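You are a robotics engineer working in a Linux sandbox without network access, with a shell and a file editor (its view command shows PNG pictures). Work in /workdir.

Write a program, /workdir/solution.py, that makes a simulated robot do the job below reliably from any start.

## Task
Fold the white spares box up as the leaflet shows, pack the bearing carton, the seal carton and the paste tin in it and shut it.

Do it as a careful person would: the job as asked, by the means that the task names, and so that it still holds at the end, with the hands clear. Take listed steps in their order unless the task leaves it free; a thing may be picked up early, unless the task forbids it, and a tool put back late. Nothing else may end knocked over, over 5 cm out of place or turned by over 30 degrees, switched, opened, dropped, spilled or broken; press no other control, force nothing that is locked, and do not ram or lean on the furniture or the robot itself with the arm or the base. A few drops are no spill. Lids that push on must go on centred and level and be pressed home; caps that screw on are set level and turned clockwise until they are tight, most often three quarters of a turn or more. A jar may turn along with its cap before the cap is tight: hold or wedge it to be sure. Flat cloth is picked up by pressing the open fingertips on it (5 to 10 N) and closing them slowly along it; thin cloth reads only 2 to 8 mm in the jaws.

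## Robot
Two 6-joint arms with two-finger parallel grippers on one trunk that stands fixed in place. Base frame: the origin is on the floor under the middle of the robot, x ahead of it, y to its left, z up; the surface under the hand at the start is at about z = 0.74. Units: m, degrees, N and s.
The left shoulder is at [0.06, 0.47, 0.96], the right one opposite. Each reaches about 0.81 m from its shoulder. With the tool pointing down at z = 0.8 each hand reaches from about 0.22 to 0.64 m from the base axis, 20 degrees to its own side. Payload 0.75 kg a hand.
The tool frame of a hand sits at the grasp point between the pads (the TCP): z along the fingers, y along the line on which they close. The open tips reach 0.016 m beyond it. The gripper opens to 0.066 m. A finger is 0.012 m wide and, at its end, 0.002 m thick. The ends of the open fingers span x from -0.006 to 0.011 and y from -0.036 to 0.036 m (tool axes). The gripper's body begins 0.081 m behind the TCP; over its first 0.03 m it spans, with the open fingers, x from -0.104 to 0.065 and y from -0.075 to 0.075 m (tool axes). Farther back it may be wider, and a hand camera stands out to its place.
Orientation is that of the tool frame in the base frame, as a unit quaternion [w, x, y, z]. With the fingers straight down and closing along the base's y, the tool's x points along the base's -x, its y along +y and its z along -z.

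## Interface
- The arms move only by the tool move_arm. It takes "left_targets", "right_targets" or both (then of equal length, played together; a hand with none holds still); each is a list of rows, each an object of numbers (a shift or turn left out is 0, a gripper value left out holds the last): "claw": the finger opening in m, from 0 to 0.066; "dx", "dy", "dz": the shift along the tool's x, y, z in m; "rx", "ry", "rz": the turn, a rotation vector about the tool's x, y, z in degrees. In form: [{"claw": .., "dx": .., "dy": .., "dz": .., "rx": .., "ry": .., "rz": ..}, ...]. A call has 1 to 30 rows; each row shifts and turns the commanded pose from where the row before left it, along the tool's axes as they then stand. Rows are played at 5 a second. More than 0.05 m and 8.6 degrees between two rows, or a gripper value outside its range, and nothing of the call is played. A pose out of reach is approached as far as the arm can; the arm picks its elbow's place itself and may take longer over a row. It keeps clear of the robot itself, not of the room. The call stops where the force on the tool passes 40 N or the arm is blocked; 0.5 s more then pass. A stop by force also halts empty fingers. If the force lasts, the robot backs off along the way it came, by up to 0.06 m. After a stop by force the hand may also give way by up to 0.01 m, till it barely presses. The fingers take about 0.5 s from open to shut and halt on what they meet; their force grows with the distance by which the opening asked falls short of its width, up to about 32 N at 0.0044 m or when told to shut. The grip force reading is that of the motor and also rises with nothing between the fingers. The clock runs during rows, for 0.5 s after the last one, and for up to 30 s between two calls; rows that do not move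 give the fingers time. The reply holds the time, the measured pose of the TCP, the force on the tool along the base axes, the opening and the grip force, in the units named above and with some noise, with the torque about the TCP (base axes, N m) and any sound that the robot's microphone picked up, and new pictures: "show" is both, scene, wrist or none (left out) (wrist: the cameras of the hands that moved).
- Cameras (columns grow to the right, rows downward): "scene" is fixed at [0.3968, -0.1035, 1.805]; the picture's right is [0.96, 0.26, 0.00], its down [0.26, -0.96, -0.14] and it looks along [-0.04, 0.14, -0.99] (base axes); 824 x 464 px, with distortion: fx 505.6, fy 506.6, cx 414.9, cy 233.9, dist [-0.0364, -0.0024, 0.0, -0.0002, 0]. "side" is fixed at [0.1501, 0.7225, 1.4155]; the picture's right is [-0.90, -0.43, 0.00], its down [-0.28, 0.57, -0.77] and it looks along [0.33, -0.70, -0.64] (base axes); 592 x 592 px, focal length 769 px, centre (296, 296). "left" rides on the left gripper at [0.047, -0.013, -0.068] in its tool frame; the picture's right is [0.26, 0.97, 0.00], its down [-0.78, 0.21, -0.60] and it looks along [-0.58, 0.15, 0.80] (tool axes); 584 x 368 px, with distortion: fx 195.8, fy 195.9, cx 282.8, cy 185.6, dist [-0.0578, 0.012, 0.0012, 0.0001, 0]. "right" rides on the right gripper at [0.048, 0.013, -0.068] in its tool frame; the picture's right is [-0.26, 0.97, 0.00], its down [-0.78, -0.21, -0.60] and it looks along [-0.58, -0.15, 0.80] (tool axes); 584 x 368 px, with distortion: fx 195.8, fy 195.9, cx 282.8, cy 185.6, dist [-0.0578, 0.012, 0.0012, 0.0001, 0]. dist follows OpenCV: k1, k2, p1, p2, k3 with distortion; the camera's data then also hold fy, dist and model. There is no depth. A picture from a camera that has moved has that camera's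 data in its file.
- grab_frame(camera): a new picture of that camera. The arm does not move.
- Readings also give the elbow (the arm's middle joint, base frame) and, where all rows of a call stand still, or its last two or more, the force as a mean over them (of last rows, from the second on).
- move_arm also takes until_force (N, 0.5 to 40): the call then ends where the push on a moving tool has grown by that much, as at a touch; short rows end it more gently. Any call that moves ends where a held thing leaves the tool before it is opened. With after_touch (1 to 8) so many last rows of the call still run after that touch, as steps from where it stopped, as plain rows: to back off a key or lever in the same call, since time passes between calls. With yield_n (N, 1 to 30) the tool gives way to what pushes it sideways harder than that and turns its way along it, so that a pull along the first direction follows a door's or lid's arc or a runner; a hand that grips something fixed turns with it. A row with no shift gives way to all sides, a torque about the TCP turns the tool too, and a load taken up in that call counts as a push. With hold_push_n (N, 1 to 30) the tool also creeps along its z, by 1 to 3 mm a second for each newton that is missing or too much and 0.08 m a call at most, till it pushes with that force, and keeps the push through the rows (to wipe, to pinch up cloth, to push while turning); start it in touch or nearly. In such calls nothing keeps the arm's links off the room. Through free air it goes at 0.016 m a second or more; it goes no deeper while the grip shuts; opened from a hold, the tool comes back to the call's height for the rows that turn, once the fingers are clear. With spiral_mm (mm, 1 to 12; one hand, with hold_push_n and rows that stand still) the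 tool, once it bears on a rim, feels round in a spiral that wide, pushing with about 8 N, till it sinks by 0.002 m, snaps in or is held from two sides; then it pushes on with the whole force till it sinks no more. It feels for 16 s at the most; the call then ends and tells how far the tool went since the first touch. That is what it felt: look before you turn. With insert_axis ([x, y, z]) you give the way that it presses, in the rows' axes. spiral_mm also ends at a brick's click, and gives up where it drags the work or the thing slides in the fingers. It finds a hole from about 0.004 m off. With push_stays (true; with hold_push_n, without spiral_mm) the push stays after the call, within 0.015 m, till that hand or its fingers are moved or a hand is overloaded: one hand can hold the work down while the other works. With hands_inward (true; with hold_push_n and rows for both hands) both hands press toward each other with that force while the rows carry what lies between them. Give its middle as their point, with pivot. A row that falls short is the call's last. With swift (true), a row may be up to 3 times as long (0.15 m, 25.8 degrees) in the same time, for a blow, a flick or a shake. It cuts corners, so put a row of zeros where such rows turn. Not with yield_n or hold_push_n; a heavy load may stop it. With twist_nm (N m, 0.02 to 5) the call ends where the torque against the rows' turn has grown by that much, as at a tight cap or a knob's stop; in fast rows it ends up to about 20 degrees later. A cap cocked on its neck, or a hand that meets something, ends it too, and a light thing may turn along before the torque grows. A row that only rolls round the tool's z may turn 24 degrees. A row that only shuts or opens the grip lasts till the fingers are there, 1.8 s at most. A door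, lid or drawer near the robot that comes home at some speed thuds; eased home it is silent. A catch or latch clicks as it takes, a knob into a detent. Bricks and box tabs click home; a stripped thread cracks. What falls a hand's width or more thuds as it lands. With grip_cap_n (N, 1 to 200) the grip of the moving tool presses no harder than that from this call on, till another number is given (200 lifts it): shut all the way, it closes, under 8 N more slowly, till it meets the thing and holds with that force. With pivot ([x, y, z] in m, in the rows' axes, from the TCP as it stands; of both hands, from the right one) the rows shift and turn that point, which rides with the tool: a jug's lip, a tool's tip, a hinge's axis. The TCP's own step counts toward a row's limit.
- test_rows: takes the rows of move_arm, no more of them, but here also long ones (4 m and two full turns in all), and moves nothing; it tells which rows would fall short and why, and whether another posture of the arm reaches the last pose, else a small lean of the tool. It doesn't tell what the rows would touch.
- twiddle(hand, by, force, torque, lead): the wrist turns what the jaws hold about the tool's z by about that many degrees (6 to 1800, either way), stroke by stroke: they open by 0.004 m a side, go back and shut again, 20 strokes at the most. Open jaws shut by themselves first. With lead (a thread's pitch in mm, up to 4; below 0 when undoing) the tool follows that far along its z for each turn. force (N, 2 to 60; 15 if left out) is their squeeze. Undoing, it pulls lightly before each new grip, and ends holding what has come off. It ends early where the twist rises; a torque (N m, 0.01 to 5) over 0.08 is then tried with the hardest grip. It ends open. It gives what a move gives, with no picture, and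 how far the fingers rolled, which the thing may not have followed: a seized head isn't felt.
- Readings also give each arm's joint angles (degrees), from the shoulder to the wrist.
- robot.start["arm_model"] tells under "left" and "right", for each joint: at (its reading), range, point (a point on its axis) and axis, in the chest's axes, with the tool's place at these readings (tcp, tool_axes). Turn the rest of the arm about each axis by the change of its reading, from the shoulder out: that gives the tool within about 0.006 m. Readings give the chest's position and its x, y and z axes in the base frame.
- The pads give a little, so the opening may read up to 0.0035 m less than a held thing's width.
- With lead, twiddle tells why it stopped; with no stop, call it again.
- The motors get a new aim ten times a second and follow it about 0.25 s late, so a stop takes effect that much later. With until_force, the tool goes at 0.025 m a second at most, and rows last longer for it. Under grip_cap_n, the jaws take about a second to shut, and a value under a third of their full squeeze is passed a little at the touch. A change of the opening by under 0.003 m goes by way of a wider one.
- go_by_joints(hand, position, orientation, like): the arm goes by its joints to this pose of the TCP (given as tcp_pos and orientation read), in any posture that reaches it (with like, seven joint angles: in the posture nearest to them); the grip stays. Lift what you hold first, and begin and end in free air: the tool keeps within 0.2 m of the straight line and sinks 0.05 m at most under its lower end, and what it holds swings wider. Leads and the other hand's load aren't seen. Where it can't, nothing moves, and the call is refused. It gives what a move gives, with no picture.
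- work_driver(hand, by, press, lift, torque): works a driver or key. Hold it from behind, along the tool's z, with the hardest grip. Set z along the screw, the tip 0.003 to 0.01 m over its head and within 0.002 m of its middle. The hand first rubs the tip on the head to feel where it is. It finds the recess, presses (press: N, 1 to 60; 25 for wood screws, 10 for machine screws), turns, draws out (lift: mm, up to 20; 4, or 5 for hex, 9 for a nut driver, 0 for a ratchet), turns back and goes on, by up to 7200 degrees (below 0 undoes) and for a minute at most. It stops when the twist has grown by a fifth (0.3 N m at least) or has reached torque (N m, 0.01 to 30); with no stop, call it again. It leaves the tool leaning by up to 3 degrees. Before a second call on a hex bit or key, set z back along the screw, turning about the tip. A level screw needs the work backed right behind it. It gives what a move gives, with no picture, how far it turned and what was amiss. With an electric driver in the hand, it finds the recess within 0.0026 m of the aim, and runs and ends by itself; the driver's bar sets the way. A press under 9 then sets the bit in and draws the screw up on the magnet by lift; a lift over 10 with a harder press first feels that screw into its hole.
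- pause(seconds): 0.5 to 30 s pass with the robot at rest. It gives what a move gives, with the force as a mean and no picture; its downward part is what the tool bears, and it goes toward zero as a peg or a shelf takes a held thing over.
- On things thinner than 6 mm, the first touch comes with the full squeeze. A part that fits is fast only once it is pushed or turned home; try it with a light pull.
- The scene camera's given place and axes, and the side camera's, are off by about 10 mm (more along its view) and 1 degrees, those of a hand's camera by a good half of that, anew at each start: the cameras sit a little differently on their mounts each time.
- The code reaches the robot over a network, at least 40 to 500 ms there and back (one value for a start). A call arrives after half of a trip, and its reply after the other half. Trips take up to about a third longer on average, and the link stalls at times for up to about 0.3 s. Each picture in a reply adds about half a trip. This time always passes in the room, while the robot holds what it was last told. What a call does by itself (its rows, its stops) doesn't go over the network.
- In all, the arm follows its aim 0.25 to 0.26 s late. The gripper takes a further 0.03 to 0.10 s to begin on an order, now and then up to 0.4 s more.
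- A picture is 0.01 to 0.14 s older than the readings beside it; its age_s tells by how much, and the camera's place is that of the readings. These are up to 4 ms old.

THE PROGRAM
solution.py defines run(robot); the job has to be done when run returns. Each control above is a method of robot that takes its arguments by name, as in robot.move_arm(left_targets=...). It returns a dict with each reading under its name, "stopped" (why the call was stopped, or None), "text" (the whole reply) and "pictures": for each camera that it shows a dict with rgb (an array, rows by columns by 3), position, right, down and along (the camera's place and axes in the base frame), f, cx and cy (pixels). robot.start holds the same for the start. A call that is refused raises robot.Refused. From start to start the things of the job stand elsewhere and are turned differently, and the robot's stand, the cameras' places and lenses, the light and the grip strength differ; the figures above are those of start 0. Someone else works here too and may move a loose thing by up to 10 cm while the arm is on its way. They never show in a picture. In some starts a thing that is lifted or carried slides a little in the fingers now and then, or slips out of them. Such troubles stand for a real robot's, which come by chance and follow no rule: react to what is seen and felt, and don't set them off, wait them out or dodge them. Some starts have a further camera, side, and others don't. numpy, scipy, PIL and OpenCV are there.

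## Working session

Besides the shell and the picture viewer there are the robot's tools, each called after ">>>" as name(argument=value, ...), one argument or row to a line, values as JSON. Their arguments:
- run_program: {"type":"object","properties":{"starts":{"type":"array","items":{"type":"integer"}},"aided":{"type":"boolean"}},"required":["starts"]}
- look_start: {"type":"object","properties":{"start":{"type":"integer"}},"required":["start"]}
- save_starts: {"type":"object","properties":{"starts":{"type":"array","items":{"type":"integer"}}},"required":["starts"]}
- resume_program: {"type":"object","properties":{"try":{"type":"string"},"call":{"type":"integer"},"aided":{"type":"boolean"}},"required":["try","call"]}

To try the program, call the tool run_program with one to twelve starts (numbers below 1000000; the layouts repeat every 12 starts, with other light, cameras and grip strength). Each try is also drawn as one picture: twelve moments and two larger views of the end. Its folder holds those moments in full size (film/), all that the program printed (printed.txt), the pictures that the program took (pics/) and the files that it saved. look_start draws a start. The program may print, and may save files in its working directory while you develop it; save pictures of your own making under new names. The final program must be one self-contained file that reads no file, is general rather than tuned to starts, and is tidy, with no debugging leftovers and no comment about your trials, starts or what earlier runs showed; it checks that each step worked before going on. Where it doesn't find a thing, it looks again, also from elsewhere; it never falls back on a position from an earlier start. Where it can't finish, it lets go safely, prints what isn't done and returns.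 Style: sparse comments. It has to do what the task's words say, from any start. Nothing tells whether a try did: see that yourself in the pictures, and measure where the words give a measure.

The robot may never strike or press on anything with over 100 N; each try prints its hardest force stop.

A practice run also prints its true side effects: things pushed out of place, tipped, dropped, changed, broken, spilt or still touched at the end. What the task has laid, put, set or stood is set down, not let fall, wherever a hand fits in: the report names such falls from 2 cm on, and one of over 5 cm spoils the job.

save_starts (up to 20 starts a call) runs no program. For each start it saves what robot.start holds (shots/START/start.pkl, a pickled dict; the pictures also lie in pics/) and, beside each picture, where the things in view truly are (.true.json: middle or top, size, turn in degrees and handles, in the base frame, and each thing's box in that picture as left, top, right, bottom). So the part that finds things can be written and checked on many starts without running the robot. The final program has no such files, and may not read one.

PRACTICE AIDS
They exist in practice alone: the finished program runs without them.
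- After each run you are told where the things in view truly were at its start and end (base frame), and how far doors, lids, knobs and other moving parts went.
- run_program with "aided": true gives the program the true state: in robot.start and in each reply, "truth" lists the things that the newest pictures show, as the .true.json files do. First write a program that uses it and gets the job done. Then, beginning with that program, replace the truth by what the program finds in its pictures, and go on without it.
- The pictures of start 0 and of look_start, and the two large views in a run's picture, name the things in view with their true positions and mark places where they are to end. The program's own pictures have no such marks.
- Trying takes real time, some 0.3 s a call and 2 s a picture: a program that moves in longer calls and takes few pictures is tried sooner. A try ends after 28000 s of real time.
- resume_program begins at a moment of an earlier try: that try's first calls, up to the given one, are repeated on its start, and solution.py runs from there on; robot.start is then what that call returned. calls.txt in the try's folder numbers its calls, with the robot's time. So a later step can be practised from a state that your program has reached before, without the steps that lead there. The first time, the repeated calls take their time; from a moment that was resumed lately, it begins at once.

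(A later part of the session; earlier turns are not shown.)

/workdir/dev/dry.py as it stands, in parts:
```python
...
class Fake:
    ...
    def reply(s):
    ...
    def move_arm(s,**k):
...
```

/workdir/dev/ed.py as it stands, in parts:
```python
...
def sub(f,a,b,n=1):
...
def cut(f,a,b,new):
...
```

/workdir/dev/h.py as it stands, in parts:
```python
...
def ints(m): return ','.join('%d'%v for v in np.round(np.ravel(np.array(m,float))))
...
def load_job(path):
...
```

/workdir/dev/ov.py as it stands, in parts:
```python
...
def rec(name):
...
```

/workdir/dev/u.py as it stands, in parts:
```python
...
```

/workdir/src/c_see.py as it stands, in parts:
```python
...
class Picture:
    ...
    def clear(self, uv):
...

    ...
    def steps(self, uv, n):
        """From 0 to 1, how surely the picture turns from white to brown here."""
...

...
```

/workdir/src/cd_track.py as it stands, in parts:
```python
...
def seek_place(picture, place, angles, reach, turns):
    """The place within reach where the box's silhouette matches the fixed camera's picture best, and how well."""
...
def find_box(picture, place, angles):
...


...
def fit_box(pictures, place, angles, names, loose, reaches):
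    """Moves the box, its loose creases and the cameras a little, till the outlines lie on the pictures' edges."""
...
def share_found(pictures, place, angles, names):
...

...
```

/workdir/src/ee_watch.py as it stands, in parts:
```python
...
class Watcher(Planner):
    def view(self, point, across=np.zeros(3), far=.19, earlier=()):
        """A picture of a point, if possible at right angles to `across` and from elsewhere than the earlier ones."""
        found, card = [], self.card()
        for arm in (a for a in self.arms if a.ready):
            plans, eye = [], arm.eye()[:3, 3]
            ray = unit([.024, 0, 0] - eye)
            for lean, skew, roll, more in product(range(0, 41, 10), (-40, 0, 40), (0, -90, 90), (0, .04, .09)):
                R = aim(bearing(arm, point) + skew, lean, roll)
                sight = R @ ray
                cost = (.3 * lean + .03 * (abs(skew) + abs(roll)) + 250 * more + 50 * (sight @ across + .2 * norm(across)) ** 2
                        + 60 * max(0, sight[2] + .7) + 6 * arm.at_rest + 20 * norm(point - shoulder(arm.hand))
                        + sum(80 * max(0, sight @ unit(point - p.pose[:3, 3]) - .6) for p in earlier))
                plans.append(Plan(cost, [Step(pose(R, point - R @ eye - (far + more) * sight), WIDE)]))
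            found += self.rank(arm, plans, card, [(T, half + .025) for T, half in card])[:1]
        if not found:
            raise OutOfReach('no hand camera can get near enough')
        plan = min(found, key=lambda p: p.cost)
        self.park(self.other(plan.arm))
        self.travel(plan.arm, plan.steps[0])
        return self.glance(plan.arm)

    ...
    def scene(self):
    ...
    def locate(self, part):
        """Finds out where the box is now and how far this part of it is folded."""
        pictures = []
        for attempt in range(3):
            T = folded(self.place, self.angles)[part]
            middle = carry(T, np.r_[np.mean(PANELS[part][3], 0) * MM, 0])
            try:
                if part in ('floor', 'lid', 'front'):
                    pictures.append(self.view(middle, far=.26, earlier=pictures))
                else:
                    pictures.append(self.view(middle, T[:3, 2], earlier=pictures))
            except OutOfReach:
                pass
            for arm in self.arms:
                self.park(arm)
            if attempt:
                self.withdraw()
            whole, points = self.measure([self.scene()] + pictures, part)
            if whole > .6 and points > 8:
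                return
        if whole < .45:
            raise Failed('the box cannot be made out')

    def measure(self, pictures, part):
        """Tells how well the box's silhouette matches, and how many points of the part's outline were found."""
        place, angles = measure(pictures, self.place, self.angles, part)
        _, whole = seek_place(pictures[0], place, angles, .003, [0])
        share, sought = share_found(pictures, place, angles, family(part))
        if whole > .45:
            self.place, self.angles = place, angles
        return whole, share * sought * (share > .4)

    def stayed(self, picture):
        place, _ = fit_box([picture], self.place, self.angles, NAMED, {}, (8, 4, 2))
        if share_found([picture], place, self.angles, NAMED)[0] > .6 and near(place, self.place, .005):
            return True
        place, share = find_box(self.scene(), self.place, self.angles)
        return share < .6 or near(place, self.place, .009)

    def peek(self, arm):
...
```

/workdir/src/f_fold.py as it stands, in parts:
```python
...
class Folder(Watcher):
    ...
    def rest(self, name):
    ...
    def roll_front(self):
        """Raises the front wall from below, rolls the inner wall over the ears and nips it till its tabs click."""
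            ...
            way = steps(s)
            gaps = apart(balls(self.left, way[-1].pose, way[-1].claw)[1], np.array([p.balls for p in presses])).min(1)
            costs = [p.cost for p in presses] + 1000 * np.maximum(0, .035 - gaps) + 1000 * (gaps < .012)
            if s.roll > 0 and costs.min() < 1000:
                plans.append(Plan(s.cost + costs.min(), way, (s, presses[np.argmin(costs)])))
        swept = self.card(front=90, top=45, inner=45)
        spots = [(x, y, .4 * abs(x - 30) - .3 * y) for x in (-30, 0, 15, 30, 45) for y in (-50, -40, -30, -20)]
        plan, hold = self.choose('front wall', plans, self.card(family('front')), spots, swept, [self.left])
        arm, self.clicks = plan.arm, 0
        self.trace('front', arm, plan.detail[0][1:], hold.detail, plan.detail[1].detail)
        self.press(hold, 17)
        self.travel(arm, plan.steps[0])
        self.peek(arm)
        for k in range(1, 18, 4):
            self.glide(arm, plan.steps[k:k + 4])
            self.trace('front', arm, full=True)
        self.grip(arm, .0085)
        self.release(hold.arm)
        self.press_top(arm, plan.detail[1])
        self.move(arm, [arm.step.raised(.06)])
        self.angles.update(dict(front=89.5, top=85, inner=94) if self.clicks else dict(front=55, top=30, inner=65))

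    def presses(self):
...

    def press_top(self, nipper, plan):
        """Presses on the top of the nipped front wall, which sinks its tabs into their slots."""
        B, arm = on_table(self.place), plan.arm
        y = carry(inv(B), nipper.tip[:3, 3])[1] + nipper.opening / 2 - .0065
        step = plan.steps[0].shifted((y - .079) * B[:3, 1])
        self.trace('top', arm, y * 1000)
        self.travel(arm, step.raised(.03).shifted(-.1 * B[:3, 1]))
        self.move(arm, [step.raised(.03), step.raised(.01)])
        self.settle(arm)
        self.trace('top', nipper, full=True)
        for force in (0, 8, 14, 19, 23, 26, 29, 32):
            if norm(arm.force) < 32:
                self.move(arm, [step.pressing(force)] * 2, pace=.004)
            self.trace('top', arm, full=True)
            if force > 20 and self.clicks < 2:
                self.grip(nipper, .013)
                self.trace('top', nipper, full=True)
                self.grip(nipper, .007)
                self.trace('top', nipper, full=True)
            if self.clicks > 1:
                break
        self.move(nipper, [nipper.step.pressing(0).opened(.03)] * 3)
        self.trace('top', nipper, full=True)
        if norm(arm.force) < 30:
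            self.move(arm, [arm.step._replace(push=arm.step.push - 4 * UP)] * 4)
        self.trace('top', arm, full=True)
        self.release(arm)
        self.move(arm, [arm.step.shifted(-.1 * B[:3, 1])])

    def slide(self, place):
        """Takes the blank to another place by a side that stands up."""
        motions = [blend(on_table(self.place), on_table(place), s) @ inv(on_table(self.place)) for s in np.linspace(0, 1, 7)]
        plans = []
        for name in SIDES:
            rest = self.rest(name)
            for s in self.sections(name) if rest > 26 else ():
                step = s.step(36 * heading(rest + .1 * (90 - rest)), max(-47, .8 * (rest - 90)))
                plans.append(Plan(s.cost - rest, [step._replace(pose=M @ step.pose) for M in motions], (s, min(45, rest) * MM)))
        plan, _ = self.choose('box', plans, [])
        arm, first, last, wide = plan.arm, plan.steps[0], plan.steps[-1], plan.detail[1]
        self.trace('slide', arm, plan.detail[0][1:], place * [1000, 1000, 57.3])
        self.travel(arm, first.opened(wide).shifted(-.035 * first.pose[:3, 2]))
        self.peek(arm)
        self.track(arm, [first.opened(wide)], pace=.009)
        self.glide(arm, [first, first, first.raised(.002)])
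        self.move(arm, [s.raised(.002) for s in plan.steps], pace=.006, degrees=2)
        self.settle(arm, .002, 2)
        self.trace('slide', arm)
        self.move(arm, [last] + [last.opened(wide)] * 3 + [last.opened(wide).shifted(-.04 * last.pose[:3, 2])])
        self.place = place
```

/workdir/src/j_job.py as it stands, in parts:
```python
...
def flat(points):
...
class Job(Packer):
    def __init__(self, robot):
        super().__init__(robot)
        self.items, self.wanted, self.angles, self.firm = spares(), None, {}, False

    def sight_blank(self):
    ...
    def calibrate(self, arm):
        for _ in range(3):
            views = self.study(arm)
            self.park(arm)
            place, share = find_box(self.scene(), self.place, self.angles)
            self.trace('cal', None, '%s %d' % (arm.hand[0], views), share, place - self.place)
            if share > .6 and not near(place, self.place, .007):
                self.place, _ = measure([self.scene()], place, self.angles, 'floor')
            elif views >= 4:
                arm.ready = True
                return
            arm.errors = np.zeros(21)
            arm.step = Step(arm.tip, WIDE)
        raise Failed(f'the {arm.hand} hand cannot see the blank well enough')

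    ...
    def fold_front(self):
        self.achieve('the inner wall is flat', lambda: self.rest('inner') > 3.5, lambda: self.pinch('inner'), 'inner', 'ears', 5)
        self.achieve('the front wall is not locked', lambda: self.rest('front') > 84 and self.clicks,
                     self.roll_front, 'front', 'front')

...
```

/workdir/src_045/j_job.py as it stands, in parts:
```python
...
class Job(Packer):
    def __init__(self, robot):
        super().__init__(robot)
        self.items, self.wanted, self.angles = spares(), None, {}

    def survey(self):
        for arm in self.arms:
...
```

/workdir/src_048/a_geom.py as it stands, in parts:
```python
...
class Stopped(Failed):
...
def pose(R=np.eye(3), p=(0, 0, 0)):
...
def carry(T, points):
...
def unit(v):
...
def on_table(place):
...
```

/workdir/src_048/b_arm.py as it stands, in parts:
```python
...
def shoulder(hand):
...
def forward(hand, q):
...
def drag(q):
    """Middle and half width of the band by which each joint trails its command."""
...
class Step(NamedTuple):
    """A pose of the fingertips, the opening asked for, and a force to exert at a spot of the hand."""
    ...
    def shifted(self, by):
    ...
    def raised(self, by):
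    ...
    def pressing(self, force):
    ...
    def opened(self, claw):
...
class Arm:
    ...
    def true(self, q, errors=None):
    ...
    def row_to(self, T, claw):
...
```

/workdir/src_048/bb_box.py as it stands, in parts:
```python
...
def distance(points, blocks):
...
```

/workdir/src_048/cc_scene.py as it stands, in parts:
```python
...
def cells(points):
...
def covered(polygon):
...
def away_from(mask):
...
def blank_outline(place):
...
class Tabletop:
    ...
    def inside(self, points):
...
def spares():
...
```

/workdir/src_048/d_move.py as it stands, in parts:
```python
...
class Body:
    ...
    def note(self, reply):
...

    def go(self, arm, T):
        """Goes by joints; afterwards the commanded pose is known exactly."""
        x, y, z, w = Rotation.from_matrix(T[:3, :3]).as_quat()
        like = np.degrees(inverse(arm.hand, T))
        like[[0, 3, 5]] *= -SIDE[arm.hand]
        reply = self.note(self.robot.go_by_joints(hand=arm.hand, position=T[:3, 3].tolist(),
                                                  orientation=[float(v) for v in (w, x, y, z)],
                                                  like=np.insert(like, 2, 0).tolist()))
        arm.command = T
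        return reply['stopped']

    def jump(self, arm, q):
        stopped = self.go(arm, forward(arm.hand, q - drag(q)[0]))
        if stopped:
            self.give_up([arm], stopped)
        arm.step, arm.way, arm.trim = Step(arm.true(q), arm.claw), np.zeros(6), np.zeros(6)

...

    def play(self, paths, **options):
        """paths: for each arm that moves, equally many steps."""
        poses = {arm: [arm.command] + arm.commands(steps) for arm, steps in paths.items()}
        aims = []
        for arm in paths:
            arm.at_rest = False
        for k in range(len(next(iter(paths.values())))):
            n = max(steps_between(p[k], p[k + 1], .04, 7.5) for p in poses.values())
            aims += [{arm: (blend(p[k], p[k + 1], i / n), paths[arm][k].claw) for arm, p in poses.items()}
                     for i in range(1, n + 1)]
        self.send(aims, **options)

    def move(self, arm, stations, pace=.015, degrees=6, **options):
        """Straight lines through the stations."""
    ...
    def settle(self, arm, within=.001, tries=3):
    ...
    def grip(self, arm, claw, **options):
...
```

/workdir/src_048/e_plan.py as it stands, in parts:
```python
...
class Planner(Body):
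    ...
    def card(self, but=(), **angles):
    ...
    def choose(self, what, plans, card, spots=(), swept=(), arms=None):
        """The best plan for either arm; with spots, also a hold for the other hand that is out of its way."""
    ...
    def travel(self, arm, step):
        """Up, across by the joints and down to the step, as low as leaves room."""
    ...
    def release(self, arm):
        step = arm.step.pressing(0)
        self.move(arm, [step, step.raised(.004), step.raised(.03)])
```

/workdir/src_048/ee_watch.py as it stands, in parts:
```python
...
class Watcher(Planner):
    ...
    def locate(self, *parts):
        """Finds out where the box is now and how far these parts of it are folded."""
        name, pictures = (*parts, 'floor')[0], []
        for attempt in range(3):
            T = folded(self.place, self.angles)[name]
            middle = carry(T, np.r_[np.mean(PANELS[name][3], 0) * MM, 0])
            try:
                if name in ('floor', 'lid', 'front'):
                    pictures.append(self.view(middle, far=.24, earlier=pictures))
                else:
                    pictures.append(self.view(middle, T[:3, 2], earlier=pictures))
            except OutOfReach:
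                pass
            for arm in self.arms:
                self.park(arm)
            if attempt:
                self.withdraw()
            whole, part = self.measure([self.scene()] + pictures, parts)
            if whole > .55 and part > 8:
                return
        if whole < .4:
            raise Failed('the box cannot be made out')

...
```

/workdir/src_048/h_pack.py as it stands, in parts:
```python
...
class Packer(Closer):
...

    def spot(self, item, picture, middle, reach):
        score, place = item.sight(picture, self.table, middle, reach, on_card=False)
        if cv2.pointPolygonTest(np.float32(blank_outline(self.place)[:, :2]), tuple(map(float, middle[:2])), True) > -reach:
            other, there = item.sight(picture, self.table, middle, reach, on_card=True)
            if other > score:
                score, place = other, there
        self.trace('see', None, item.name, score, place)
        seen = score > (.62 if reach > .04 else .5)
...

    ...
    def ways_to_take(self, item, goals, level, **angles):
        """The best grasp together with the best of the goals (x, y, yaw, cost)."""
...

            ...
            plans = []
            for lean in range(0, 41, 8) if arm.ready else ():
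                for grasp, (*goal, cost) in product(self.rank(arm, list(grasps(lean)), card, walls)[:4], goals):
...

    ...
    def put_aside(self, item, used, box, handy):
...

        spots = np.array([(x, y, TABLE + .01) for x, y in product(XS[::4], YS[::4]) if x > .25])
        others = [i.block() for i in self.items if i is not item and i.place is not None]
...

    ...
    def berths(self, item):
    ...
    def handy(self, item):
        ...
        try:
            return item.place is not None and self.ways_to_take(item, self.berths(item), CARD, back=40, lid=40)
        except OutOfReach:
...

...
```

```bash
cd /workdir; cat dev/ed.py; cat dev/ov.py | head -40; dev/py - <<'EOF'
from ed import *
cut('d_m','    def jump(self, arm, q):','    def play(self, paths','''    def command_anew(self, arms):
        """Any stop makes the robot forget what both arms were told."""
        for _ in range(4):
            stopped = next(filter(None, (self.go(arm, arm.command) for arm in arms)), None)
            if not stopped:
                return
            arms = sorted(self.arms, key=lambda arm: arm.at_rest)
        self.give_up(stopped)

    def jump(self, arm, q):
        arm.command = forward(arm.hand, q - drag(q)[0])
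        self.command_anew([arm])
        arm.step, arm.way, arm.trim = Step(arm.true(q), arm.claw), np.zeros(6), np.zeros(6)

    def give_up(self, why):
        for arm in self.arms:
            if arm.at_rest:
                self.go(arm, arm.command)
            else:
                arm.command = forward(arm.hand, arm.q - drag(arm.q)[0])
                arm.step, arm.way, arm.trim = Step(arm.tip, arm.claw), np.zeros(6), np.zeros(6)
        raise Stopped('an arm was ' + why.split(';')[0].split(' (the readings')[0])

    def send(self, aims, easing=False, **options):
        """aims: for each row, the commanded pose and the opening of each arm that moves."""
        stops = 0
        while aims:
            targets = {arm.hand + '_targets': [arm.row_to(*a[arm]) for a in aims[:30]] for arm in aims[0]}
            stopped = self.note(self.robot.move_arm(**targets, **options))['stopped']
            if not stopped:
                aims = aims[30:]
                continue
            # Card that slides in the fingers ends a call, and so may friction as a push eases. Neither is a mishap.
            stops += 1
            if stops > 3 or self.carrying or not (easing or 'left the tool' in stopped):
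                self.give_up(stopped)
            row = re.search(r'row (\\d+)', stopped)
            aims = aims[min(int(row[1]) if row else 30, len(aims)) - 1:]
            for arm, (command, _) in aims[0].items():
                arm.command, arm.claw = command, -1
            self.command_anew(sorted(self.arms, key=lambda arm: arm.at_rest))

''')
sub('d_m','''        arm.command = T
        return reply['stopped']''','''        return reply['stopped']''')
sub('d_m','''    def go(self, arm, T):
        """Goes by joints; afterwards the commanded pose is known exactly."""
''','''    def go(self, arm):
        """Sets the commanded pose outright, whereas rows only shift it."""
        T = arm.command
''')
sub('d_m','self.go(arm, arm.command)','self.go(arm)',0)
sub('e_p','''        self.move(arm, [step, step.raised(.004), step.raised(.03)])''','''        self.move(arm, [step, step.raised(.004), step.raised(.03)], easing=True)''')
cut('f_','    def press_top(self','    def slide(self','''    def press_top(self, plan, nipper=None):
        """Presses on the top of the front wall, which sinks its tabs into their slots."""
        B, arm = on_table(self.place), plan.arm
        y = carry(inv(B), nipper.tip[:3, 3])[1] + nipper.opening / 2 - .0065 if nipper else .0775
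        step = plan.steps[0].shifted((y - .079) * B[:3, 1])
        self.trace('top', arm, y * 1000)
        self.travel(arm, step.raised(.03).shifted(-.1 * B[:3, 1]))
        self.move(arm, [step.raised(.03), step.raised(.01)])
        self.settle(arm)
        self.trace('top', arm, full=True)
        for force in (0, 8, 14, 19, 23, 26, 29, 32):
            if norm(arm.force) < 32:
                self.move(arm, [step.pressing(force)] * 2, pace=.004)
            self.trace('top', arm, full=True)
            for claw in (.013, .007) if nipper and force > 20 and self.clicks < 2 else ():
                self.grip(nipper, claw)
            if self.clicks > 1 or arm.tip[2, 3] < step.pose[2, 3] - .005:
                break
        if nipper:
            self.move(nipper, [nipper.step.pressing(0).opened(.03)] * 3)
        for _ in range(3):
            if norm(arm.force) < 30 and arm.tip[2, 3] > step.pose[2, 3] - .005:
                self.move(arm, [arm.step._replace(push=arm.step.push - 3 * UP)] * 3)
                self.trace('top', arm, full=True)
        self.release(arm)
        self.move(arm, [arm.step.shifted(-.1 * B[:3, 1])])

    def lock_front(self):
        if self.rest('front') < 84:
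            return self.roll_front()
        plan, _ = self.choose('front wall', self.presses(), self.card())
        self.travel(plan.arm, plan.steps[1])
        self.peek(plan.arm)
        self.press_top(plan)
        self.presses_since_rolling += 1

''')
sub('f_','self.press_top(arm, plan.detail[1])','self.press_top(plan.detail[1], arm)')
sub('f_','arm, self.clicks = plan.arm, 0','arm, self.clicks, self.presses_since_rolling = plan.arm, 0, 0')
sub('j_','''lambda: self.rest('front') > 84 and self.clicks,
                     self.roll_front, 'front', 'front')''','''lambda: self.rest('front') > 84 and self.clicks + self.presses_since_rolling > 1,
                     self.lock_front, 'front', 'front', 7)''')
sub('j_','''        self.items, self.wanted, self.angles, self.firm = spares(), None, {}, False
''','''        self.items, self.wanted, self.angles = spares(), None, {}
        self.firm, self.presses_since_rolling = False, 0
''')
sub('ee_','unit([.024, 0, 0] - eye)','unit([.018, 0, 0] - eye)')
EOF
(time dev/py dev/ev.py '048' > /tmp/ev048.txt) 2>&1 | grep real; cat /tmp/ev048.txt
```

```text
import glob
def sub(f,a,b,n=1):
    f=glob.glob('/workdir/src/'+f+'*')[0] if '/' not in f else '/workdir/'+f
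    s=open(f).read();assert s.count(a)>=1,(f,a);assert n==0 or s.count(a)==n,(f,a,s.count(a));open(f,'w').write(s.replace(a,b))
def cut(f,a,b,new):
    f=glob.glob('/workdir/src/'+f+'*')[0] if '/' not in f else '/workdir/'+f
    s=open(f).read();i=s.index(a);k=s.index(b,i+1) if b else len(s);open(f,'w').write(s[:i]+new+s[k:])
"""overlay: ov.py rec... -> my/a.png"""
from h import *
def rec(name):
    f=sorted(glob.glob('/workdir/runs/%s*/rec/*%s_*.pk'%tuple(name.split('/'))))[0] if not name.endswith('.pk') else name
    r=pickle.load(open(f,'rb'));r['pictures']=[unpack_picture(p) for p in r['pictures']]
    d=os.path.dirname(os.path.dirname(os.path.abspath(f)));table=pickle.load(open(sorted(glob.glob(d+'/ck/*.ck'))[0],'rb'))[0]['table']
    for p in r['pictures']: p.tell_card(table,r['place'])
    if r['kind']=='loc': r['part']='lid' if 'lid' in r['parts'] else (*r['parts'],'floor')[0]
    return r
def draw(p,states,k=2,crop=True):
    im=cv2.resize(p.rgb[...,::-1],None,fx=k,fy=k,interpolation=cv2.INTER_CUBIC);U=[]
    for (place,angles),col in zip(states,[(0,0,255),(0,200,0),(255,0,0)]):
        F=folded(place,angles)
        for n,(*_,o) in PANELS.items():
            o=np.c_[np.array(o)*MM,np.full(len(o),CARD)]
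            for a,b in zip(o,np.roll(o,1,0)):
                uv=p.project(carry(F[n],np.linspace(a,b,int(norm(a-b)/.006)+2)));U.append(uv)
                if not os.environ.get('RAW'):
                    for u in uv: cv2.circle(im,tuple(np.int32(((u+.5)*k-.5)*8).tolist()),6,col,-1,cv2.LINE_AA,3)
    if p.hand is None and crop:
        c=np.concatenate(U);c=((c.min(0)+c.max(0))/2*k).astype(int);w,h=int(90*k),int(140*k)
        im=np.pad(im,((h,h),(w,w),(0,0)))[c[1]:c[1]+2*h,c[0]:c[0]+2*w]
    return im
def sheet(ims,cols,out='/workdir/my/a.png'):
    rows=[ims[i:i+cols] for i in range(0,len(ims),cols)]
    rows=[np.hstack([np.pad(i,((0,max(x.shape[0] for x in r)-i.shape[0]),(0,0),(0,0))) for i in r]) for r in rows]
    cv2.imwrite(out,np.vstack([np.pad(r,((0,0),(0,max(x.shape[1] for x in rows)-r.shape[1]),(0,0))) for r in rows]))
if __name__=='__main__':
    ims=[];k=float(os.environ.get('K',1.5))
    for n in sys.argv[1:]:
        r=rec(n);ims+=[draw(p,[(r['true_place'],r['true_angles'])],k*(1.31 if p.hand is None else 1)) for p in r['pictures']]
    sheet(ims,int(os.environ.get('C',2)))
real	1m28.793s
048_start12/0816 0,0,0 tuck 63-1 B+0 (0.9/74) w0.60
048_start15/0390 0,0,0 back ear- 42+5 B+0 (0.6/33) w0.83
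048_start19/0997 1,0,0 tuck 62-1 B+0 (1.0/71) w0.59
048_start19/1021 1,0,0 lid 23+2 B+0 (0.9/155) w0.54
048_start20/0340 0,-1,0 side- 79-1 B-0 (0.6/138) w0.60
048_start20/1147 1,6,0 lid 34-6 B+20 (0.6/193) w0.52
048_start20/1153 1,4,0 front 90+0 B-5 (0.6/19) w0.61
048_start20/1164 2,5,0 side+ 89+1 B-5 (0.8/118) w0.59
048_start20/1181 2,6,0 side+ 89+1 B-5 (0.7/127) w0.59
048_start21/0884 -1,1,0 lid 24+1 B+0 (0.9/173) w0.59
048_start21/0939 0,1,1 front 89+0 B-12 (0.9/31) w0.69
048_start21/0967 0,0,0 floor 0+0 B-11 (0.6/447) w0.71
048_start21/0995 0,0,0 floor 0+0 B-11 (0.7/446) w0.69
048_start21/1009 0,0,0 floor 0+0 B-10 (0.7/450) w0.69
048_start21/1039 0,0,0 floor 0+0 B-10 (0.7/451) w0.69
048_start21/1143 0,-7,0 lid 95+0 B+6 (0.9/13) w0.55
048_start22/0860 1,1,0 lid 36-3 B+13 (0.6/179) w0.78
467 t 0.25 place med [ 0.1 -0.2  0.1] p90 [0.9 0.9 0.4] whole [0.52, 0.64, 0.76]
floor n37 0.0/0.0; F n27 0.0/2.0; I n14 -1.1/1.7; L n28 0.1/2.5; K n26 -1.4/2.0; Sf n60 -0.5/1.3; Eff n24 0.0/0.8; Ebf n22 0.3/1.0; Wf n41 -0.3/1.5; Sn n91 -0.4/1.8; Efn n23 0.3/1.1; Ebn n33 0.5/1.4; Wn n41 0.2/1.1; 
```

```bash
cd /workdir; cat dev/pk.py; cat > dev/pk.py <<'EOF'
from ov import *
from multiprocessing import Pool
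def one(f):
    r=rec(f);p=r['pictures'][0];out=[]
    rng=np.random.default_rng(1)
    for k in range(2):
        p.pose=p.start;a=rng.uniform(0,6.3);pl=r['place']+k*np.r_[rng.uniform(.012,.06)*np.array([np.cos(a),np.sin(a)]),0]
        place,_=fit_box([p],pl,r['angles'],NAMED,{},(8,4,2));out.append((share_found([p],place,r['angles'],NAMED)[0],norm((place-pl)*[1,1,.15])))
    return f,out,norm((r['place']-r['true_place'])*[1,1,.15])
R=Pool(2).map(one,sorted(glob.glob('/workdir/runs/%s*/rec/*peek.pk'%sys.argv[1])),4)
ok=[o[0][0]>.6 and o[0][1]<.005 for f,o,t in R];bad=[o[1][0]>.6 and o[1][1]<.005 for f,o,t in R]
print(len(R),'pass',np.mean(ok),'false pass',np.mean(bad))
EOF
dev/py dev/pk.py 048; cat > dev/mv.py <<'EOF'
from ov import *
from multiprocessing import Pool
def one(f):
    r=rec(f);p=r['pictures'][0];rng=np.random.default_rng(hash(f)%1000);T={**r['angles'],**r['true_angles']}
    a=rng.uniform(0,6.3);pl=r['true_place']+np.r_[rng.uniform(.02,.11)*np.array([np.cos(a),np.sin(a)]),rng.uniform(-.4,.4)]
    t=time.process_time();place,share=find_box(p,pl,T);t=time.process_time()-t
    near0=seek_place(p,pl,T,.03,range(-9,10,3))
    return f,(place-r['true_place'])*[1e3,1e3,57.3],share,near0[1],norm((near0[0]-r['true_place'])*[1,1,.15]),t
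R=Pool(2).map(one,sorted(glob.glob('/workdir/runs/%s*/rec/*loc.pk'%sys.argv[1]))[::2],4)
for f,d,s,s0,e0,t in R:
    if np.abs(d).max()>6 or (s0>.55 and e0>.012): print(f[14:-7],ints(d),'%.2f %.2f %.3f'%(s,s0,e0))
print(len(R),np.percentile([r[2] for r in R],[0,5,50]).round(2).tolist(),np.percentile([r[3] for r in R if r[4]>.012],[50,95,100]).round(2).tolist(),np.mean([r[5] for r in R]))
EOF
dev/py dev/mv.py 048
```

```text
from ov import *
from multiprocessing import Pool
def one(f):
    r=rec(f);p=r['pictures'][0];rng=np.random.default_rng(len(f)+int(f[-12:-8]));out=[]
    true=norm((r['true_place']-r['place'])*[1,1,.15])
    for d in(0,.012,.025,.06):
        pl=r['place']+np.r_[d*heading(rng.uniform(0,360)),0];p.pose=p.start
        q,_=fit_box([p],pl,r['angles'],NAMED,{},(8,4,2));out+=[*share_found([p],q,r['angles'],NAMED),1e3*norm((q-pl)*[1,1,.15])]
    return [true*1e3]+out
fs=sorted(glob.glob('/workdir/runs/%s*/rec/*peek.pk'%sys.argv[1]))
R=np.array(Pool(2).map(one,fs));np.set_printoptions(precision=2)
for k in range(4): print('share',np.percentile(R[:,1+3*k],[0,5,25,50,75,95,100]),'sought',np.percentile(R[:,2+3*k],[0,5,50]),'moved',np.percentile(R[:,3+3*k],[5,50,95,100]),'pass',np.mean((R[:,1+3*k]>.5)&(R[:,3+3*k]<6)))
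for f,r in zip(fs,R):
    if r[1]<.5 or r[3]>6: print(f[14:],r[:4])
423 pass 0.9078014184397163 false pass 0.0
048_start20/rec/1259 -2,6,-1 0.41 0.09 0.090
048_start23/rec/0924 -4,-1,1 0.74 0.55 0.014
234 [0.41, 0.65, 0.75] [0.18, 0.4, 0.55] 0.225614039
```

```bash
cd /workdir; dev/py - <<'EOF'
from ed import *
sub('ee_','whole > .6 and','whole > .55 and')
sub('ee_','whole < .45','whole < .4')
sub('ee_','whole > .45','whole > .4')
sub('ee_','share < .6 or','share < .5 or')
sub('j_','if share > .6 and not near','if share > .5 and not near')
EOF
grep -E 'carton|tin|##|FAILED|slide' runs/048_start20/log.txt | cut -c1-200; for s in 12 13 14 15 16 17 18 19 21 22 23; do echo $s; grep -E '^[0-9]+ (bearing carton|seal carton|paste tin) [LR]' runs/048_start$s/log.txt | cut -c1-70; done
```

```text
## survey t=0 
4 bearing carton 0.90 467,34,234; 
4 seal carton 0.94 519,-26,-6; 
4 paste tin 0.95 381,-4,0; r 4 0.87 0,0,0; 
26 bearing carton 0.90 457,13,234 err 0,-2,0; 
26 seal carton 0.94 509,-46,-6 err 0,-2,0; 
26 paste tin 0.95 371,-25,0 err 0,-2,0; (ck 27) 
## fold_sides t=42 
30 bearing carton 0.89 461,12,234 err 4,-3,0; 
30 bearing carton R 461,12,234 624,-230,534 24: 
34 bearing carton 0.79 462,14,234 err 5,-1,0;  o33 e2,-1,-2 F9 |  o33 e1,-1,-1 F6 | 
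47 bearing carton 0.91 623,-231,174 err 2,-4,0; => 385,-271,-33  0.92/400 (ck 53) 
56 seal carton 0.92 511,-48,-5 err 3,-4,2; 
56 seal carton R 511,-48,-5 624,-150,24 32: 
60 seal carton 0.85 516,-49,-8 err 8,-5,-2;  o44 e1,3,-1 F3 |  o44 e1,0,0 F9 | 
72 seal carton 0.94 621,-153,24 err 3,-4,1; => 385,-271,-33  0.91/398 (ck 78) 
81 paste tin 0.94 375,-27,0 err 4,-4,0; 
81 paste tin R 375,-27,0 704,-214,0 40: 
85 paste tin 0.83 379,-25,0 err 8,-2,0;  o42 e0,2,-1 F9 |  o42 e0,0,0 F16 | 
98 paste tin 0.92 700,-214,0 err 0,-4,0; => 385,-271,-33  0.91/398 (ck 104) 
164 slide R -60,20,1 380,-160,-26:  o4 e0,0,-2 F16 | 
## fold_ears t=714 => 363,-160,-33  0.85/38 (ck 379) 
379 slide R 0,0,1 375,-175,-26:  o2 e1,0,-1 F12 | => 375,-174,-26  0.90/153 (ck 394) 
525 slide R 0,0,-1 395,-175,-26:  o2 e0,0,0 F12 | => 396,-173,-26  0.92/135 (ck 540) 
## fold_front t=1149 
567 slide R 0,0,-1 375,-175,-26:  o2 e0,1,-1 F13 | => 374,-174,-26  0.91/132 (ck 582) 
654 slide R 0,0,1 386,-160,-29:  o2 e1,0,0 F11 | => 384,-161,-29  0.91/132 (ck 669) 
721 slide R 0,0,1 386,-160,-29:  o2 e1,1,1 F5 | => 386,-158,-29 Sf77 0.80/86 (ck 736) 
## fold_lid t=1603 
789 slide R 0,0,1 410,-130,-15:  o2 e2,0,0 F10 | => 408,-129,-14 Sn90 Sf85 0.79/105 (ck 805) 
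887 slide R 0,0,1 425,-120,-10:  o2 e-1,0,0 F10 | => 423,-117,-11  0.81/112 (ck 902) 
986 slide R 0,0,1 420,-125,-11:  o2 e0,-1,-1 F12 | => 418,-124,-11  0.81/105 (ck 1001) 
1046 seal carton 0.93 620,-152,24 err 1,-3,1; 
1046 seal carton R 620,-152,24 288,-534,84 24: 
1050 seal carton 0.86 621,-151,24 err 3,-3,1;  o44 e-2,0,-2 F11 |  o44 e1,0,0 F4 | 
1066 seal carton 0.92 287,-533,84 err -3,2,1; => 418,-111,-11  0.81/356 (ck 1072) 
## pack_all t=2342 
1153 slide R 0,0,1 420,-125,-11: 
1164 slide R 0,0,1 420,-125,-11: !!PEEK True -2,-5,0  o2 e0,1,-1 F18 | => 417,-126,-11  0.72/82   !!TRUE 2,5,0 F90 (ck 1181) 
1184 paste tin 0.91 698,-213,0 err -2,-3,0; 
1187 paste tin 0.92 698,-214,0 err -1,-4,0; 
1187 TROUBLE the paste tin is not packed (no arm can take the paste tin there) 0.00 ; => 417,-129,-11 F94 0.79/295 (ck 1194) 
1197 paste tin 0.91 698,-214,0 err -2,-4,0; 
1200 paste tin 0.92 698,-214,0 err -1,-4,0; 
1200 TROUBLE the paste tin is not packed (no arm can take the paste tin there) 0.00 ; => 417,-129,-11  0.80/298 (ck 1207) 
1210 paste tin 0.91 698,-214,0 err -2,-4,0; 
1213 paste tin 0.92 698,-214,0 err -1,-4,0; 
1213 TROUBLE the paste tin is not packed (no arm can take the paste tin there) 0.00 ; => 417,-130,-11  0.79/300 (ck 1220) 
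1223 paste tin 0.92 699,-214,0 err -1,-4,0; 
1226 paste tin 0.91 699,-214,0 err 0,-4,0; 
1226 TROUBLE the paste tin is not packed (no arm can take the paste tin there) 0.00 ; => 417,-130,-11  0.79/300 (ck 1233) 
1236 paste tin 0.91 699,-214,0 err -1,-4,0; 
1239 paste tin 0.92 698,-214,0 err -1,-4,0; 
1239 TROUBLE the paste tin is not packed (no arm can take the paste tin there) 0.00 ; => 417,-130,-11  0.79/298 (ck 1246) 
1249 paste tin 0.91 699,-214,0 err -1,-4,0; 
1252 paste tin 0.92 698,-214,0 err -1,-4,0; 
1252 TROUBLE the paste tin is not packed (no arm can take the paste tin there) 0.00 ; => 417,-130,-11  0.80/302 (ck 1259) 
FAILED pack_all: the paste tin is not packed (no arm can take the paste tin there) n=1259 t=2509 real=2186 cpu=144 Sn89 Sf89 Efn90 Eff90 Ebn90 Ebf90 F90 T82 I98 B40 L34 Wn94 Wf94 K57
12
897 paste tin L 335,240,0 412,-30,271 24: 
924 seal carton L 561,344,209 371,17,182 0: 
950 bearing carton L 414,277,333 448,27,181 16: 
13
14
15
437 seal carton L 464,206,176 464,266,174 0: 
16
401 bearing carton L 429,225,249 432,266,249 0: 
869 paste tin L 332,271,0 416,-30,272 24: 
897 seal carton L 587,338,153 374,19,182 0: 
924 bearing carton L 433,270,249 451,29,182 16: 
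17
846 paste tin L 497,270,0 416,-47,272 24: 
875 seal carton L 598,280,351 379,2,2 8: 
901 bearing carton L 320,292,210 446,11,272 16: 
18
19
554 seal carton L 437,230,200 432,266,200 0: 
1074 paste tin L 527,248,0 415,-34,271 24: 
1104 seal carton L 435,269,200 374,17,181 0: 
1132 bearing carton L 334,284,102 451,25,1 16: 
21
942 paste tin L 474,362,0 416,-52,241 24: 
970 seal carton L 476,276,3 379,-3,1 8: 
998 bearing carton L 373,362,3 450,6,91 24: 
1012 bearing carton L 341,409,5 450,6,91 24: 
22
869 paste tin L 301,234,0 414,-29,151 16: 
900 seal carton L 341,306,6 377,22,1 0: 
930 bearing carton L 521,233,11 449,31,1 16: 
23
53 bearing carton R 513,11,207 400,-566,236 32: 
82 seal carton R 379,-61,212 336,-646,212 0: 
1064 paste tin R 638,-171,0 424,-139,229 32: 
1094 seal carton R 336,-644,212 395,-84,169 0: 
1125 bearing carton R 399,-568,236 471,-96,169 0: 
```

```bash
cd /workdir; ls runs/048_start20 runs/048_start20/film | head -40
```

```text
runs/048_start20:
calls.txt
ck
film
film.png
log.txt
pics
printed.txt
rec
solution.py

runs/048_start20/film:
00_0s.png
01_202s.png
02_597s.png
03_1027s.png
04_1231s.png
05_1525s.png
06_1870s.png
07_2027s.png
08_2178s.png
09_2366s.png
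10_2454s.png
11_2510s.png
```

View /workdir/runs/048_start20/film.png

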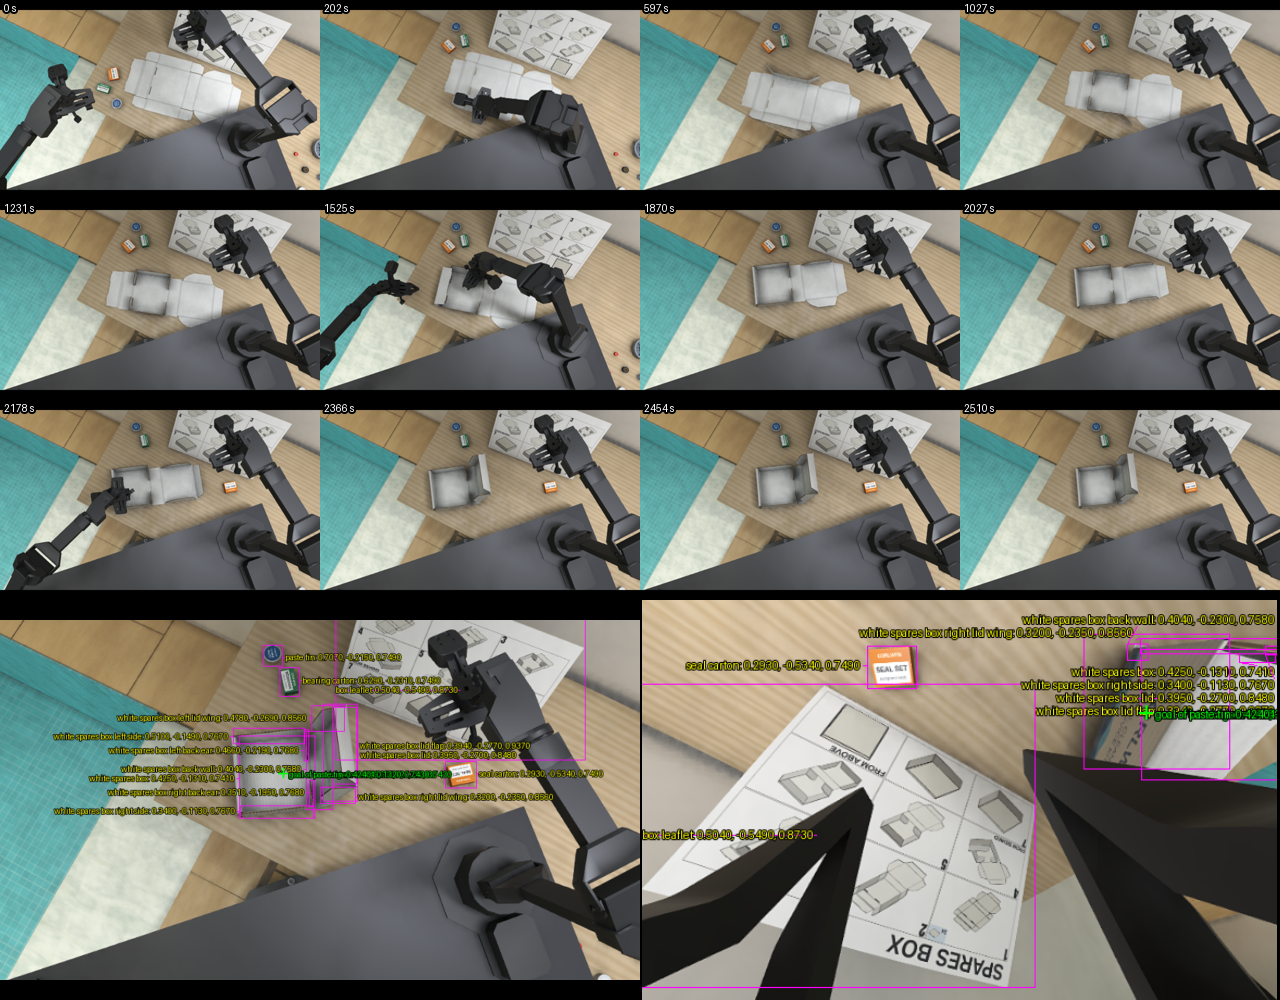

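```bash
cd /workdir; grep -A8 '^998' runs/048_start21/log.txt | cut -c1-300
```

```text
998 bearing carton 0.87 373,362,3 err -1,-1,1; 
998 bearing carton L 373,362,3 450,6,91 24: 
1002 bearing carton 0.67 338,409,5 err -3,-3,0; 
1002 TROUBLE the bearing carton is not packed (the bearing carton is not where it was) 0.00 ; => 413,-16,1  0.67/292   !!TRUE 0,0,0 L36 (ck 1009) 
1012 bearing carton 0.87 341,409,5 err 0,-3,0; 
1012 bearing carton L 341,409,5 450,6,91 24: 
1016 bearing carton 0.70 341,409,5 err 0,-3,0;  o33 e0,1,0 F6 |  o33 e-1,0,1 F7 | 
1033 bearing carton 0.84 449,6,92 err 0,-2,0; => 413,-16,1  0.68/295   !!TRUE 0,0,0 L36 (ck 1039) 
## close t=2128 
1039 lid R -1 0,0,1: Eff91 T90 I90 B90 L38 Wn95 Wf93 b4,3,0 o62 e0,2,-1 F8 | L48 o63 e-3,4,0 F12 | B87 L72 o62 e0,-2,0 F6 | K70 o0 e1,0,1 F11 | L76 K104 o0 e1,-6,3 F9 | B90 K116 o62 e2,2,2 F12 | L80 o61 e2,2,4 F20 | L91 K89 b0,4,0 o0 e1,-2,-3 F11 |  b0,4,0 o62 e-2,3,-4 F22 | => 413,-11,1 B92 L82 K85
```

```bash
cd /workdir; dev/py - <<'EOF'
from ed import *
sub('h_p','for lean in range(0, 41, 8) if arm.ready','for lean in range(0, 49, 8) if arm.ready')
sub('h_p','''        spots = np.array([(x, y, TABLE + .01) for x, y in product(XS[::4], YS[::4]) if x > .25])''',
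'''        spots = np.array([(x, y, TABLE + .01) for x, y in product(XS[::4], YS[::4]) if x > .25 and self.stretch((x, y)) < .69])''')
sub('h_p','''    def spot(self, item''','''    def stretch(self, place):
        return min(norm(place[:2] - shoulder(arm.hand)[:2]) for arm in self.arms if arm.ready)

    def spot(self, item''')
sub('h_p','''            return item.place is not None and self.ways_to_take(item, self.berths(item), CARD, back=40, lid=40)''',
'''            return item.place is not None and self.stretch(item.place) < .66 and all(
                self.ways_to_take(item, self.berths(item), CARD, back=back, lid=38) for back in (28, 48))''')
EOF
(dev/py dev/dry.py 045_start14/0077 | tail -5 | cut -c1-200) & (dev/py dev/dry.py 045_start20/0025 | grep -E 'carton [LR]|tin [LR]|DONE|FAIL|CRASH|Error|File|TROUBLE' | cut -c1-120); wait
```

```text
3 bearing carton R 457,14,236 624,-230,536 24: => 385,-271,-33 
32 seal carton R 509,-47,-6 624,-150,24 32: => 385,-271,-33 
57 TROUBLE the paste tin is in the way (no arm can take the paste tin there) 0.00 ; => 385,-271,-33 
66 TROUBLE the paste tin is in the way (no arm can take the paste tin there) 0.00 ; => 385,-271,-33 
75 TROUBLE the paste tin is in the way (no arm can take the paste tin there) 0.00 ; => 385,-271,-33 
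84 TROUBLE the paste tin is in the way (no arm can take the paste tin there) 0.00 ; => 385,-271,-33 
FAILED fold_sides: the paste tin is in the way (no arm can take the paste tin there) n=90 t=133 real=8 cpu=8 
629 seal carton L 635,279,23 369,-13,3 16: => 405,-25,3 
656 bearing carton L 388,270,165 441,-2,273 16: => 405,-25,3 
## close t=1399 
681 lid R -1 0,0,1: => 405,-25,3 
DONE n=733 t=1481 real=55 cpu=55 Sn88 Sf88 Efn93 Eff93 Ebn93 Ebf93 F90 T90 I90 B90 L90 Wn95 Wf95 K88
```

```bash
cd /workdir; cat dev/dry.py; cat > dev/spots.py <<'EOF'
from h import *
ims=[]
for n in sys.argv[1:]:
    j=load_job(n);item=j.items[0]
    way=np.linspace(j.place,j.benches['sides'][0]*RADIANS,16)
    used=np.any([covered(cells(blank_outline(p))) for p in way],0);u0=used.copy()
    for bench,(place,_) in j.benches.items():
        place=place*RADIANS;used|=covered(cells(blank_outline(place)))
        for u,v in np.int32(cells(carry(on_table(place),flat(FINGER_ROOM[bench])))): used[v,u]=True
    X,Y=np.meshgrid(XS,YS);S=np.stack([X,Y,X*0+TABLE+.01],-1)
    im=np.zeros(X.shape+(3,),np.uint8);im[j.table.depth>0]=90;im[j.table.clutter]=(0,0,160);im[distance(S,j.table.boards)<0]=(0,0,255);im[used]=170;im[u0]=230
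    room=np.min([away_from(used)-.045,j.table.inside(S)-.04,j.table.clear(S)-.04,distance(S,j.table.boards)-.045],0)
    im[(room>0)&(X>.25)]=(0,200,0)
    for h in SIDE:
        for r in(.55,.66): cv2.circle(im,tuple(np.int32(cells(shoulder(h))).tolist()),int(r/CELL),(255,200,0),1)
    for i in j.items: cv2.circle(im,tuple(np.int32(cells(i.place)).tolist()),6,(255,0,255),1)
    ims.append(cv2.resize(im[30:330,:220].transpose(1,0,2)[::-1,::-1],None,fx=2,fy=2,interpolation=0))
cv2.imwrite('my/a.png',np.hstack(ims))
EOF
dev/py dev/spots.py 048_start20/0027 $(cd runs; ls 048_start23/ck | head -1 | sed 's/.ck//;s/^/048_start23\//')
```

```text
"""dry run on a kinematic stub"""
import sys,json,glob
sys.path.insert(0,'/workdir/dev')
from h import *
import h
from u import load
class Fake:
    Refused=RuntimeError
    def __init__(s,i):
        s.s,s.things=load(i)
        s.T={h:forward(h,parked(h)) for h in SIDE};s.q={h:parked(h) for h in SIDE};s.c={h:WIDE for h in SIDE};s.t=0;s.start=s.reply()
    def reply(s):
        r=dict(t=s.t,text='t:',stopped=None,pictures=s.s['pictures'])
        for h in SIDE:
            q=s.q[h];d=np.degrees(q);d[[0,3,5]]*=-SIDE[h]
            r.update({h+'_orientation':[1,0,0,0],h+'_joint angles':np.insert(d,2,0),h+'_tcp_pos':forward(h,q)[:3,3],h+'_opening':max(s.c[h],J[0].wanted.size[1] if J and J[0].wanted else 0),h+'_contact_force':[0,0,0],h+'_moment':[0,0,0],h+'_gripper_force':0})
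        return r
    def follow(s,h):
        c=inverse(h,s.T[h]);m,w=drag(c);s.q[h]=np.clip(s.q[h],c+m-w,c+m+w)
        if (np.any(c<LOW-.04) or np.any(c>HIGH+.04)) and s.t>s.__dict__.get('lt',-9)+5: s.lt=s.t;print('LIMIT',h,np.degrees(c),[f.name for f in traceback.extract_stack()][4:-3])
    def move_arm(s,**k):
        for h in SIDE:
            for w in k.get(h+'_targets',[]):
                s.T[h]=s.T[h]@pose(turn(np.radians([w.get(a,0) for a in('rx','ry','rz')])),[w.get(a,0) for a in('dx','dy','dz')]);s.c[h]=w.get('claw',s.c[h]);s.t+=.2;s.follow(h)
        s.t+=.8
        return s.reply()
    def go_by_joints(s,hand,position,orientation,like):
        s.T[hand]=pose(Rotation.from_quat(np.roll(orientation,-1)).as_matrix(),position);s.follow(hand);s.t+=1.5;return s.reply()
    def grab_frame(s,camera): return s.reply()
    def pause(s,seconds): return s.reply()
J=[]
def fake(fn,f):
    old=getattr(Job,fn)
    def g(j,*a): old(j,*a);f(j,*a)
    setattr(Job,fn,g)
Job.measure=lambda j,p,parts:print('=>',ints(j.place*[1e3,1e3,57.3]),end=' ') or (1,99);Job.stayed=lambda j,p:True
_t=Job.trace;Job.trace=lambda j,n,a,*m,**k:_t(j,n,a,*m) if m else None
def cal(j,arm):
    J[:]=[j];arm.ready=True;p=Picture(j.robot.r.s['pictures'][arm.hand]);s=j.robot.r.s
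    arm.mount=inv(pose(Rotation.from_quat(np.roll(s[arm.hand+'_orientation'],-1)).as_matrix(),s[arm.hand+'_tcp_pos'])@TIP)@p.given
Job.calibrate=cal
def spot(j,item,*a):
    if item.place is None:
        t=j.robot.r.things.get(item.name) or next(load(k)[1][item.name] for k in range(N%12,36,12) if item.name in load(k)[1]);item.place=np.r_[t['centre'][:2],np.radians(t['yaw'])]
    item.packed=j.in_box(item.place);return True
Job.spot=spot
fake('pinch',lambda j,n,*g:j.angles.update({n:{10:14,38:30,70:70}.get(j.angles[n],95)}))
fake('stroke',lambda j,n:j.angles.update({n:88,**{e:-38 for e in family(n)[1:]}}))
fake('fold_ear',lambda j,n:j.angles.update({n:93}))
fake('roll_front',lambda j:(j.angles.update(front=90,top=90,inner=90),setattr(j,'clicks',2)))
fake('shut',lambda j:j.angles.update(back=90,lid=90))
fake('slide',lambda j,p:setattr(j,'place',p))
N=int(sys.argv[1].split('start')[1].split('/')[0]);j0=load_job(sys.argv[1])
def begin(robot):
    j=Job(Spy(robot));j.__dict__.update(j0.__dict__);J[:]=[j];j.note(robot.start)
    if 'benches' not in j.__dict__:
        from cal4 import pic
        p=pic('/workdir/runs/044_start%d/pics/003_scene.png'%N);p.pose=j.scene_pose;Job.spot=Packer.spot;j.take_stock(p);Job.spot=spot
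        j.benches=min(BENCHES, key=lambda benches: norm(benches['sides'][0][:2] - j.place[:2]))
    return j
h.begin=begin
main(Fake(N%12))
```

View /workdir/my/a.png

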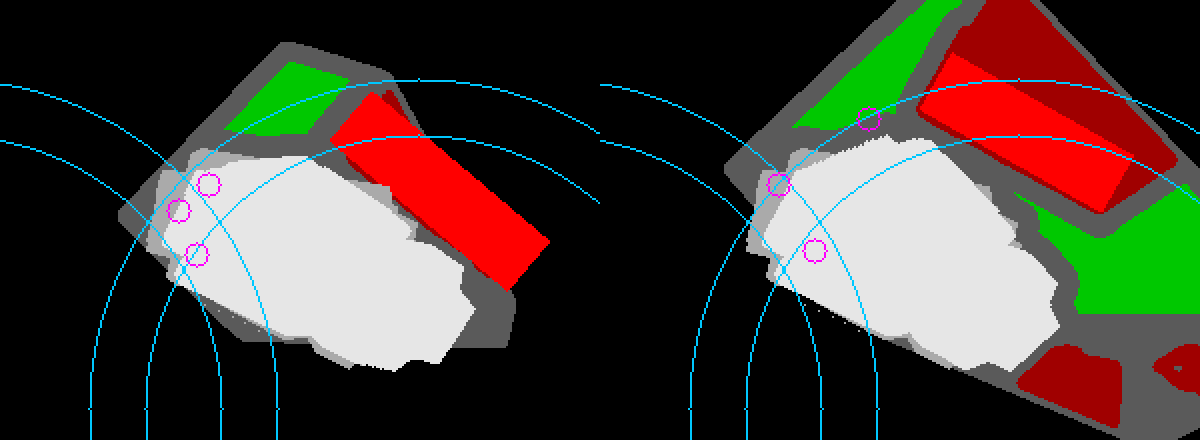

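```bash
cd /workdir; ls runs/048_start20/pics | head -3; ls -d runs/04*_start{8,20,32,44,56} 2>/dev/null; dev/py - <<'EOF'
import cv2,glob,numpy as np
fs=[sorted(glob.glob(d+'/pics/*scene.png'))[0] for d in ['runs/048_start20']+sorted(glob.glob('runs/046_start[345]*')) if int(d.split('start')[1])%12==8]
print(fs)
ims=[cv2.resize(cv2.imread(f),(660,372)) for f in fs]
ims+=[ims[0]*0]*(4-len(ims))
cv2.imwrite('my/a.png',np.vstack([np.hstack(ims[:2]),np.hstack(ims[2:4])]))
EOF
```

```text
000_left.json
000_left.png
000_right.json
runs/044_start20
runs/045_start20
runs/048_start20
['runs/048_start20/pics/000_scene.png']
```

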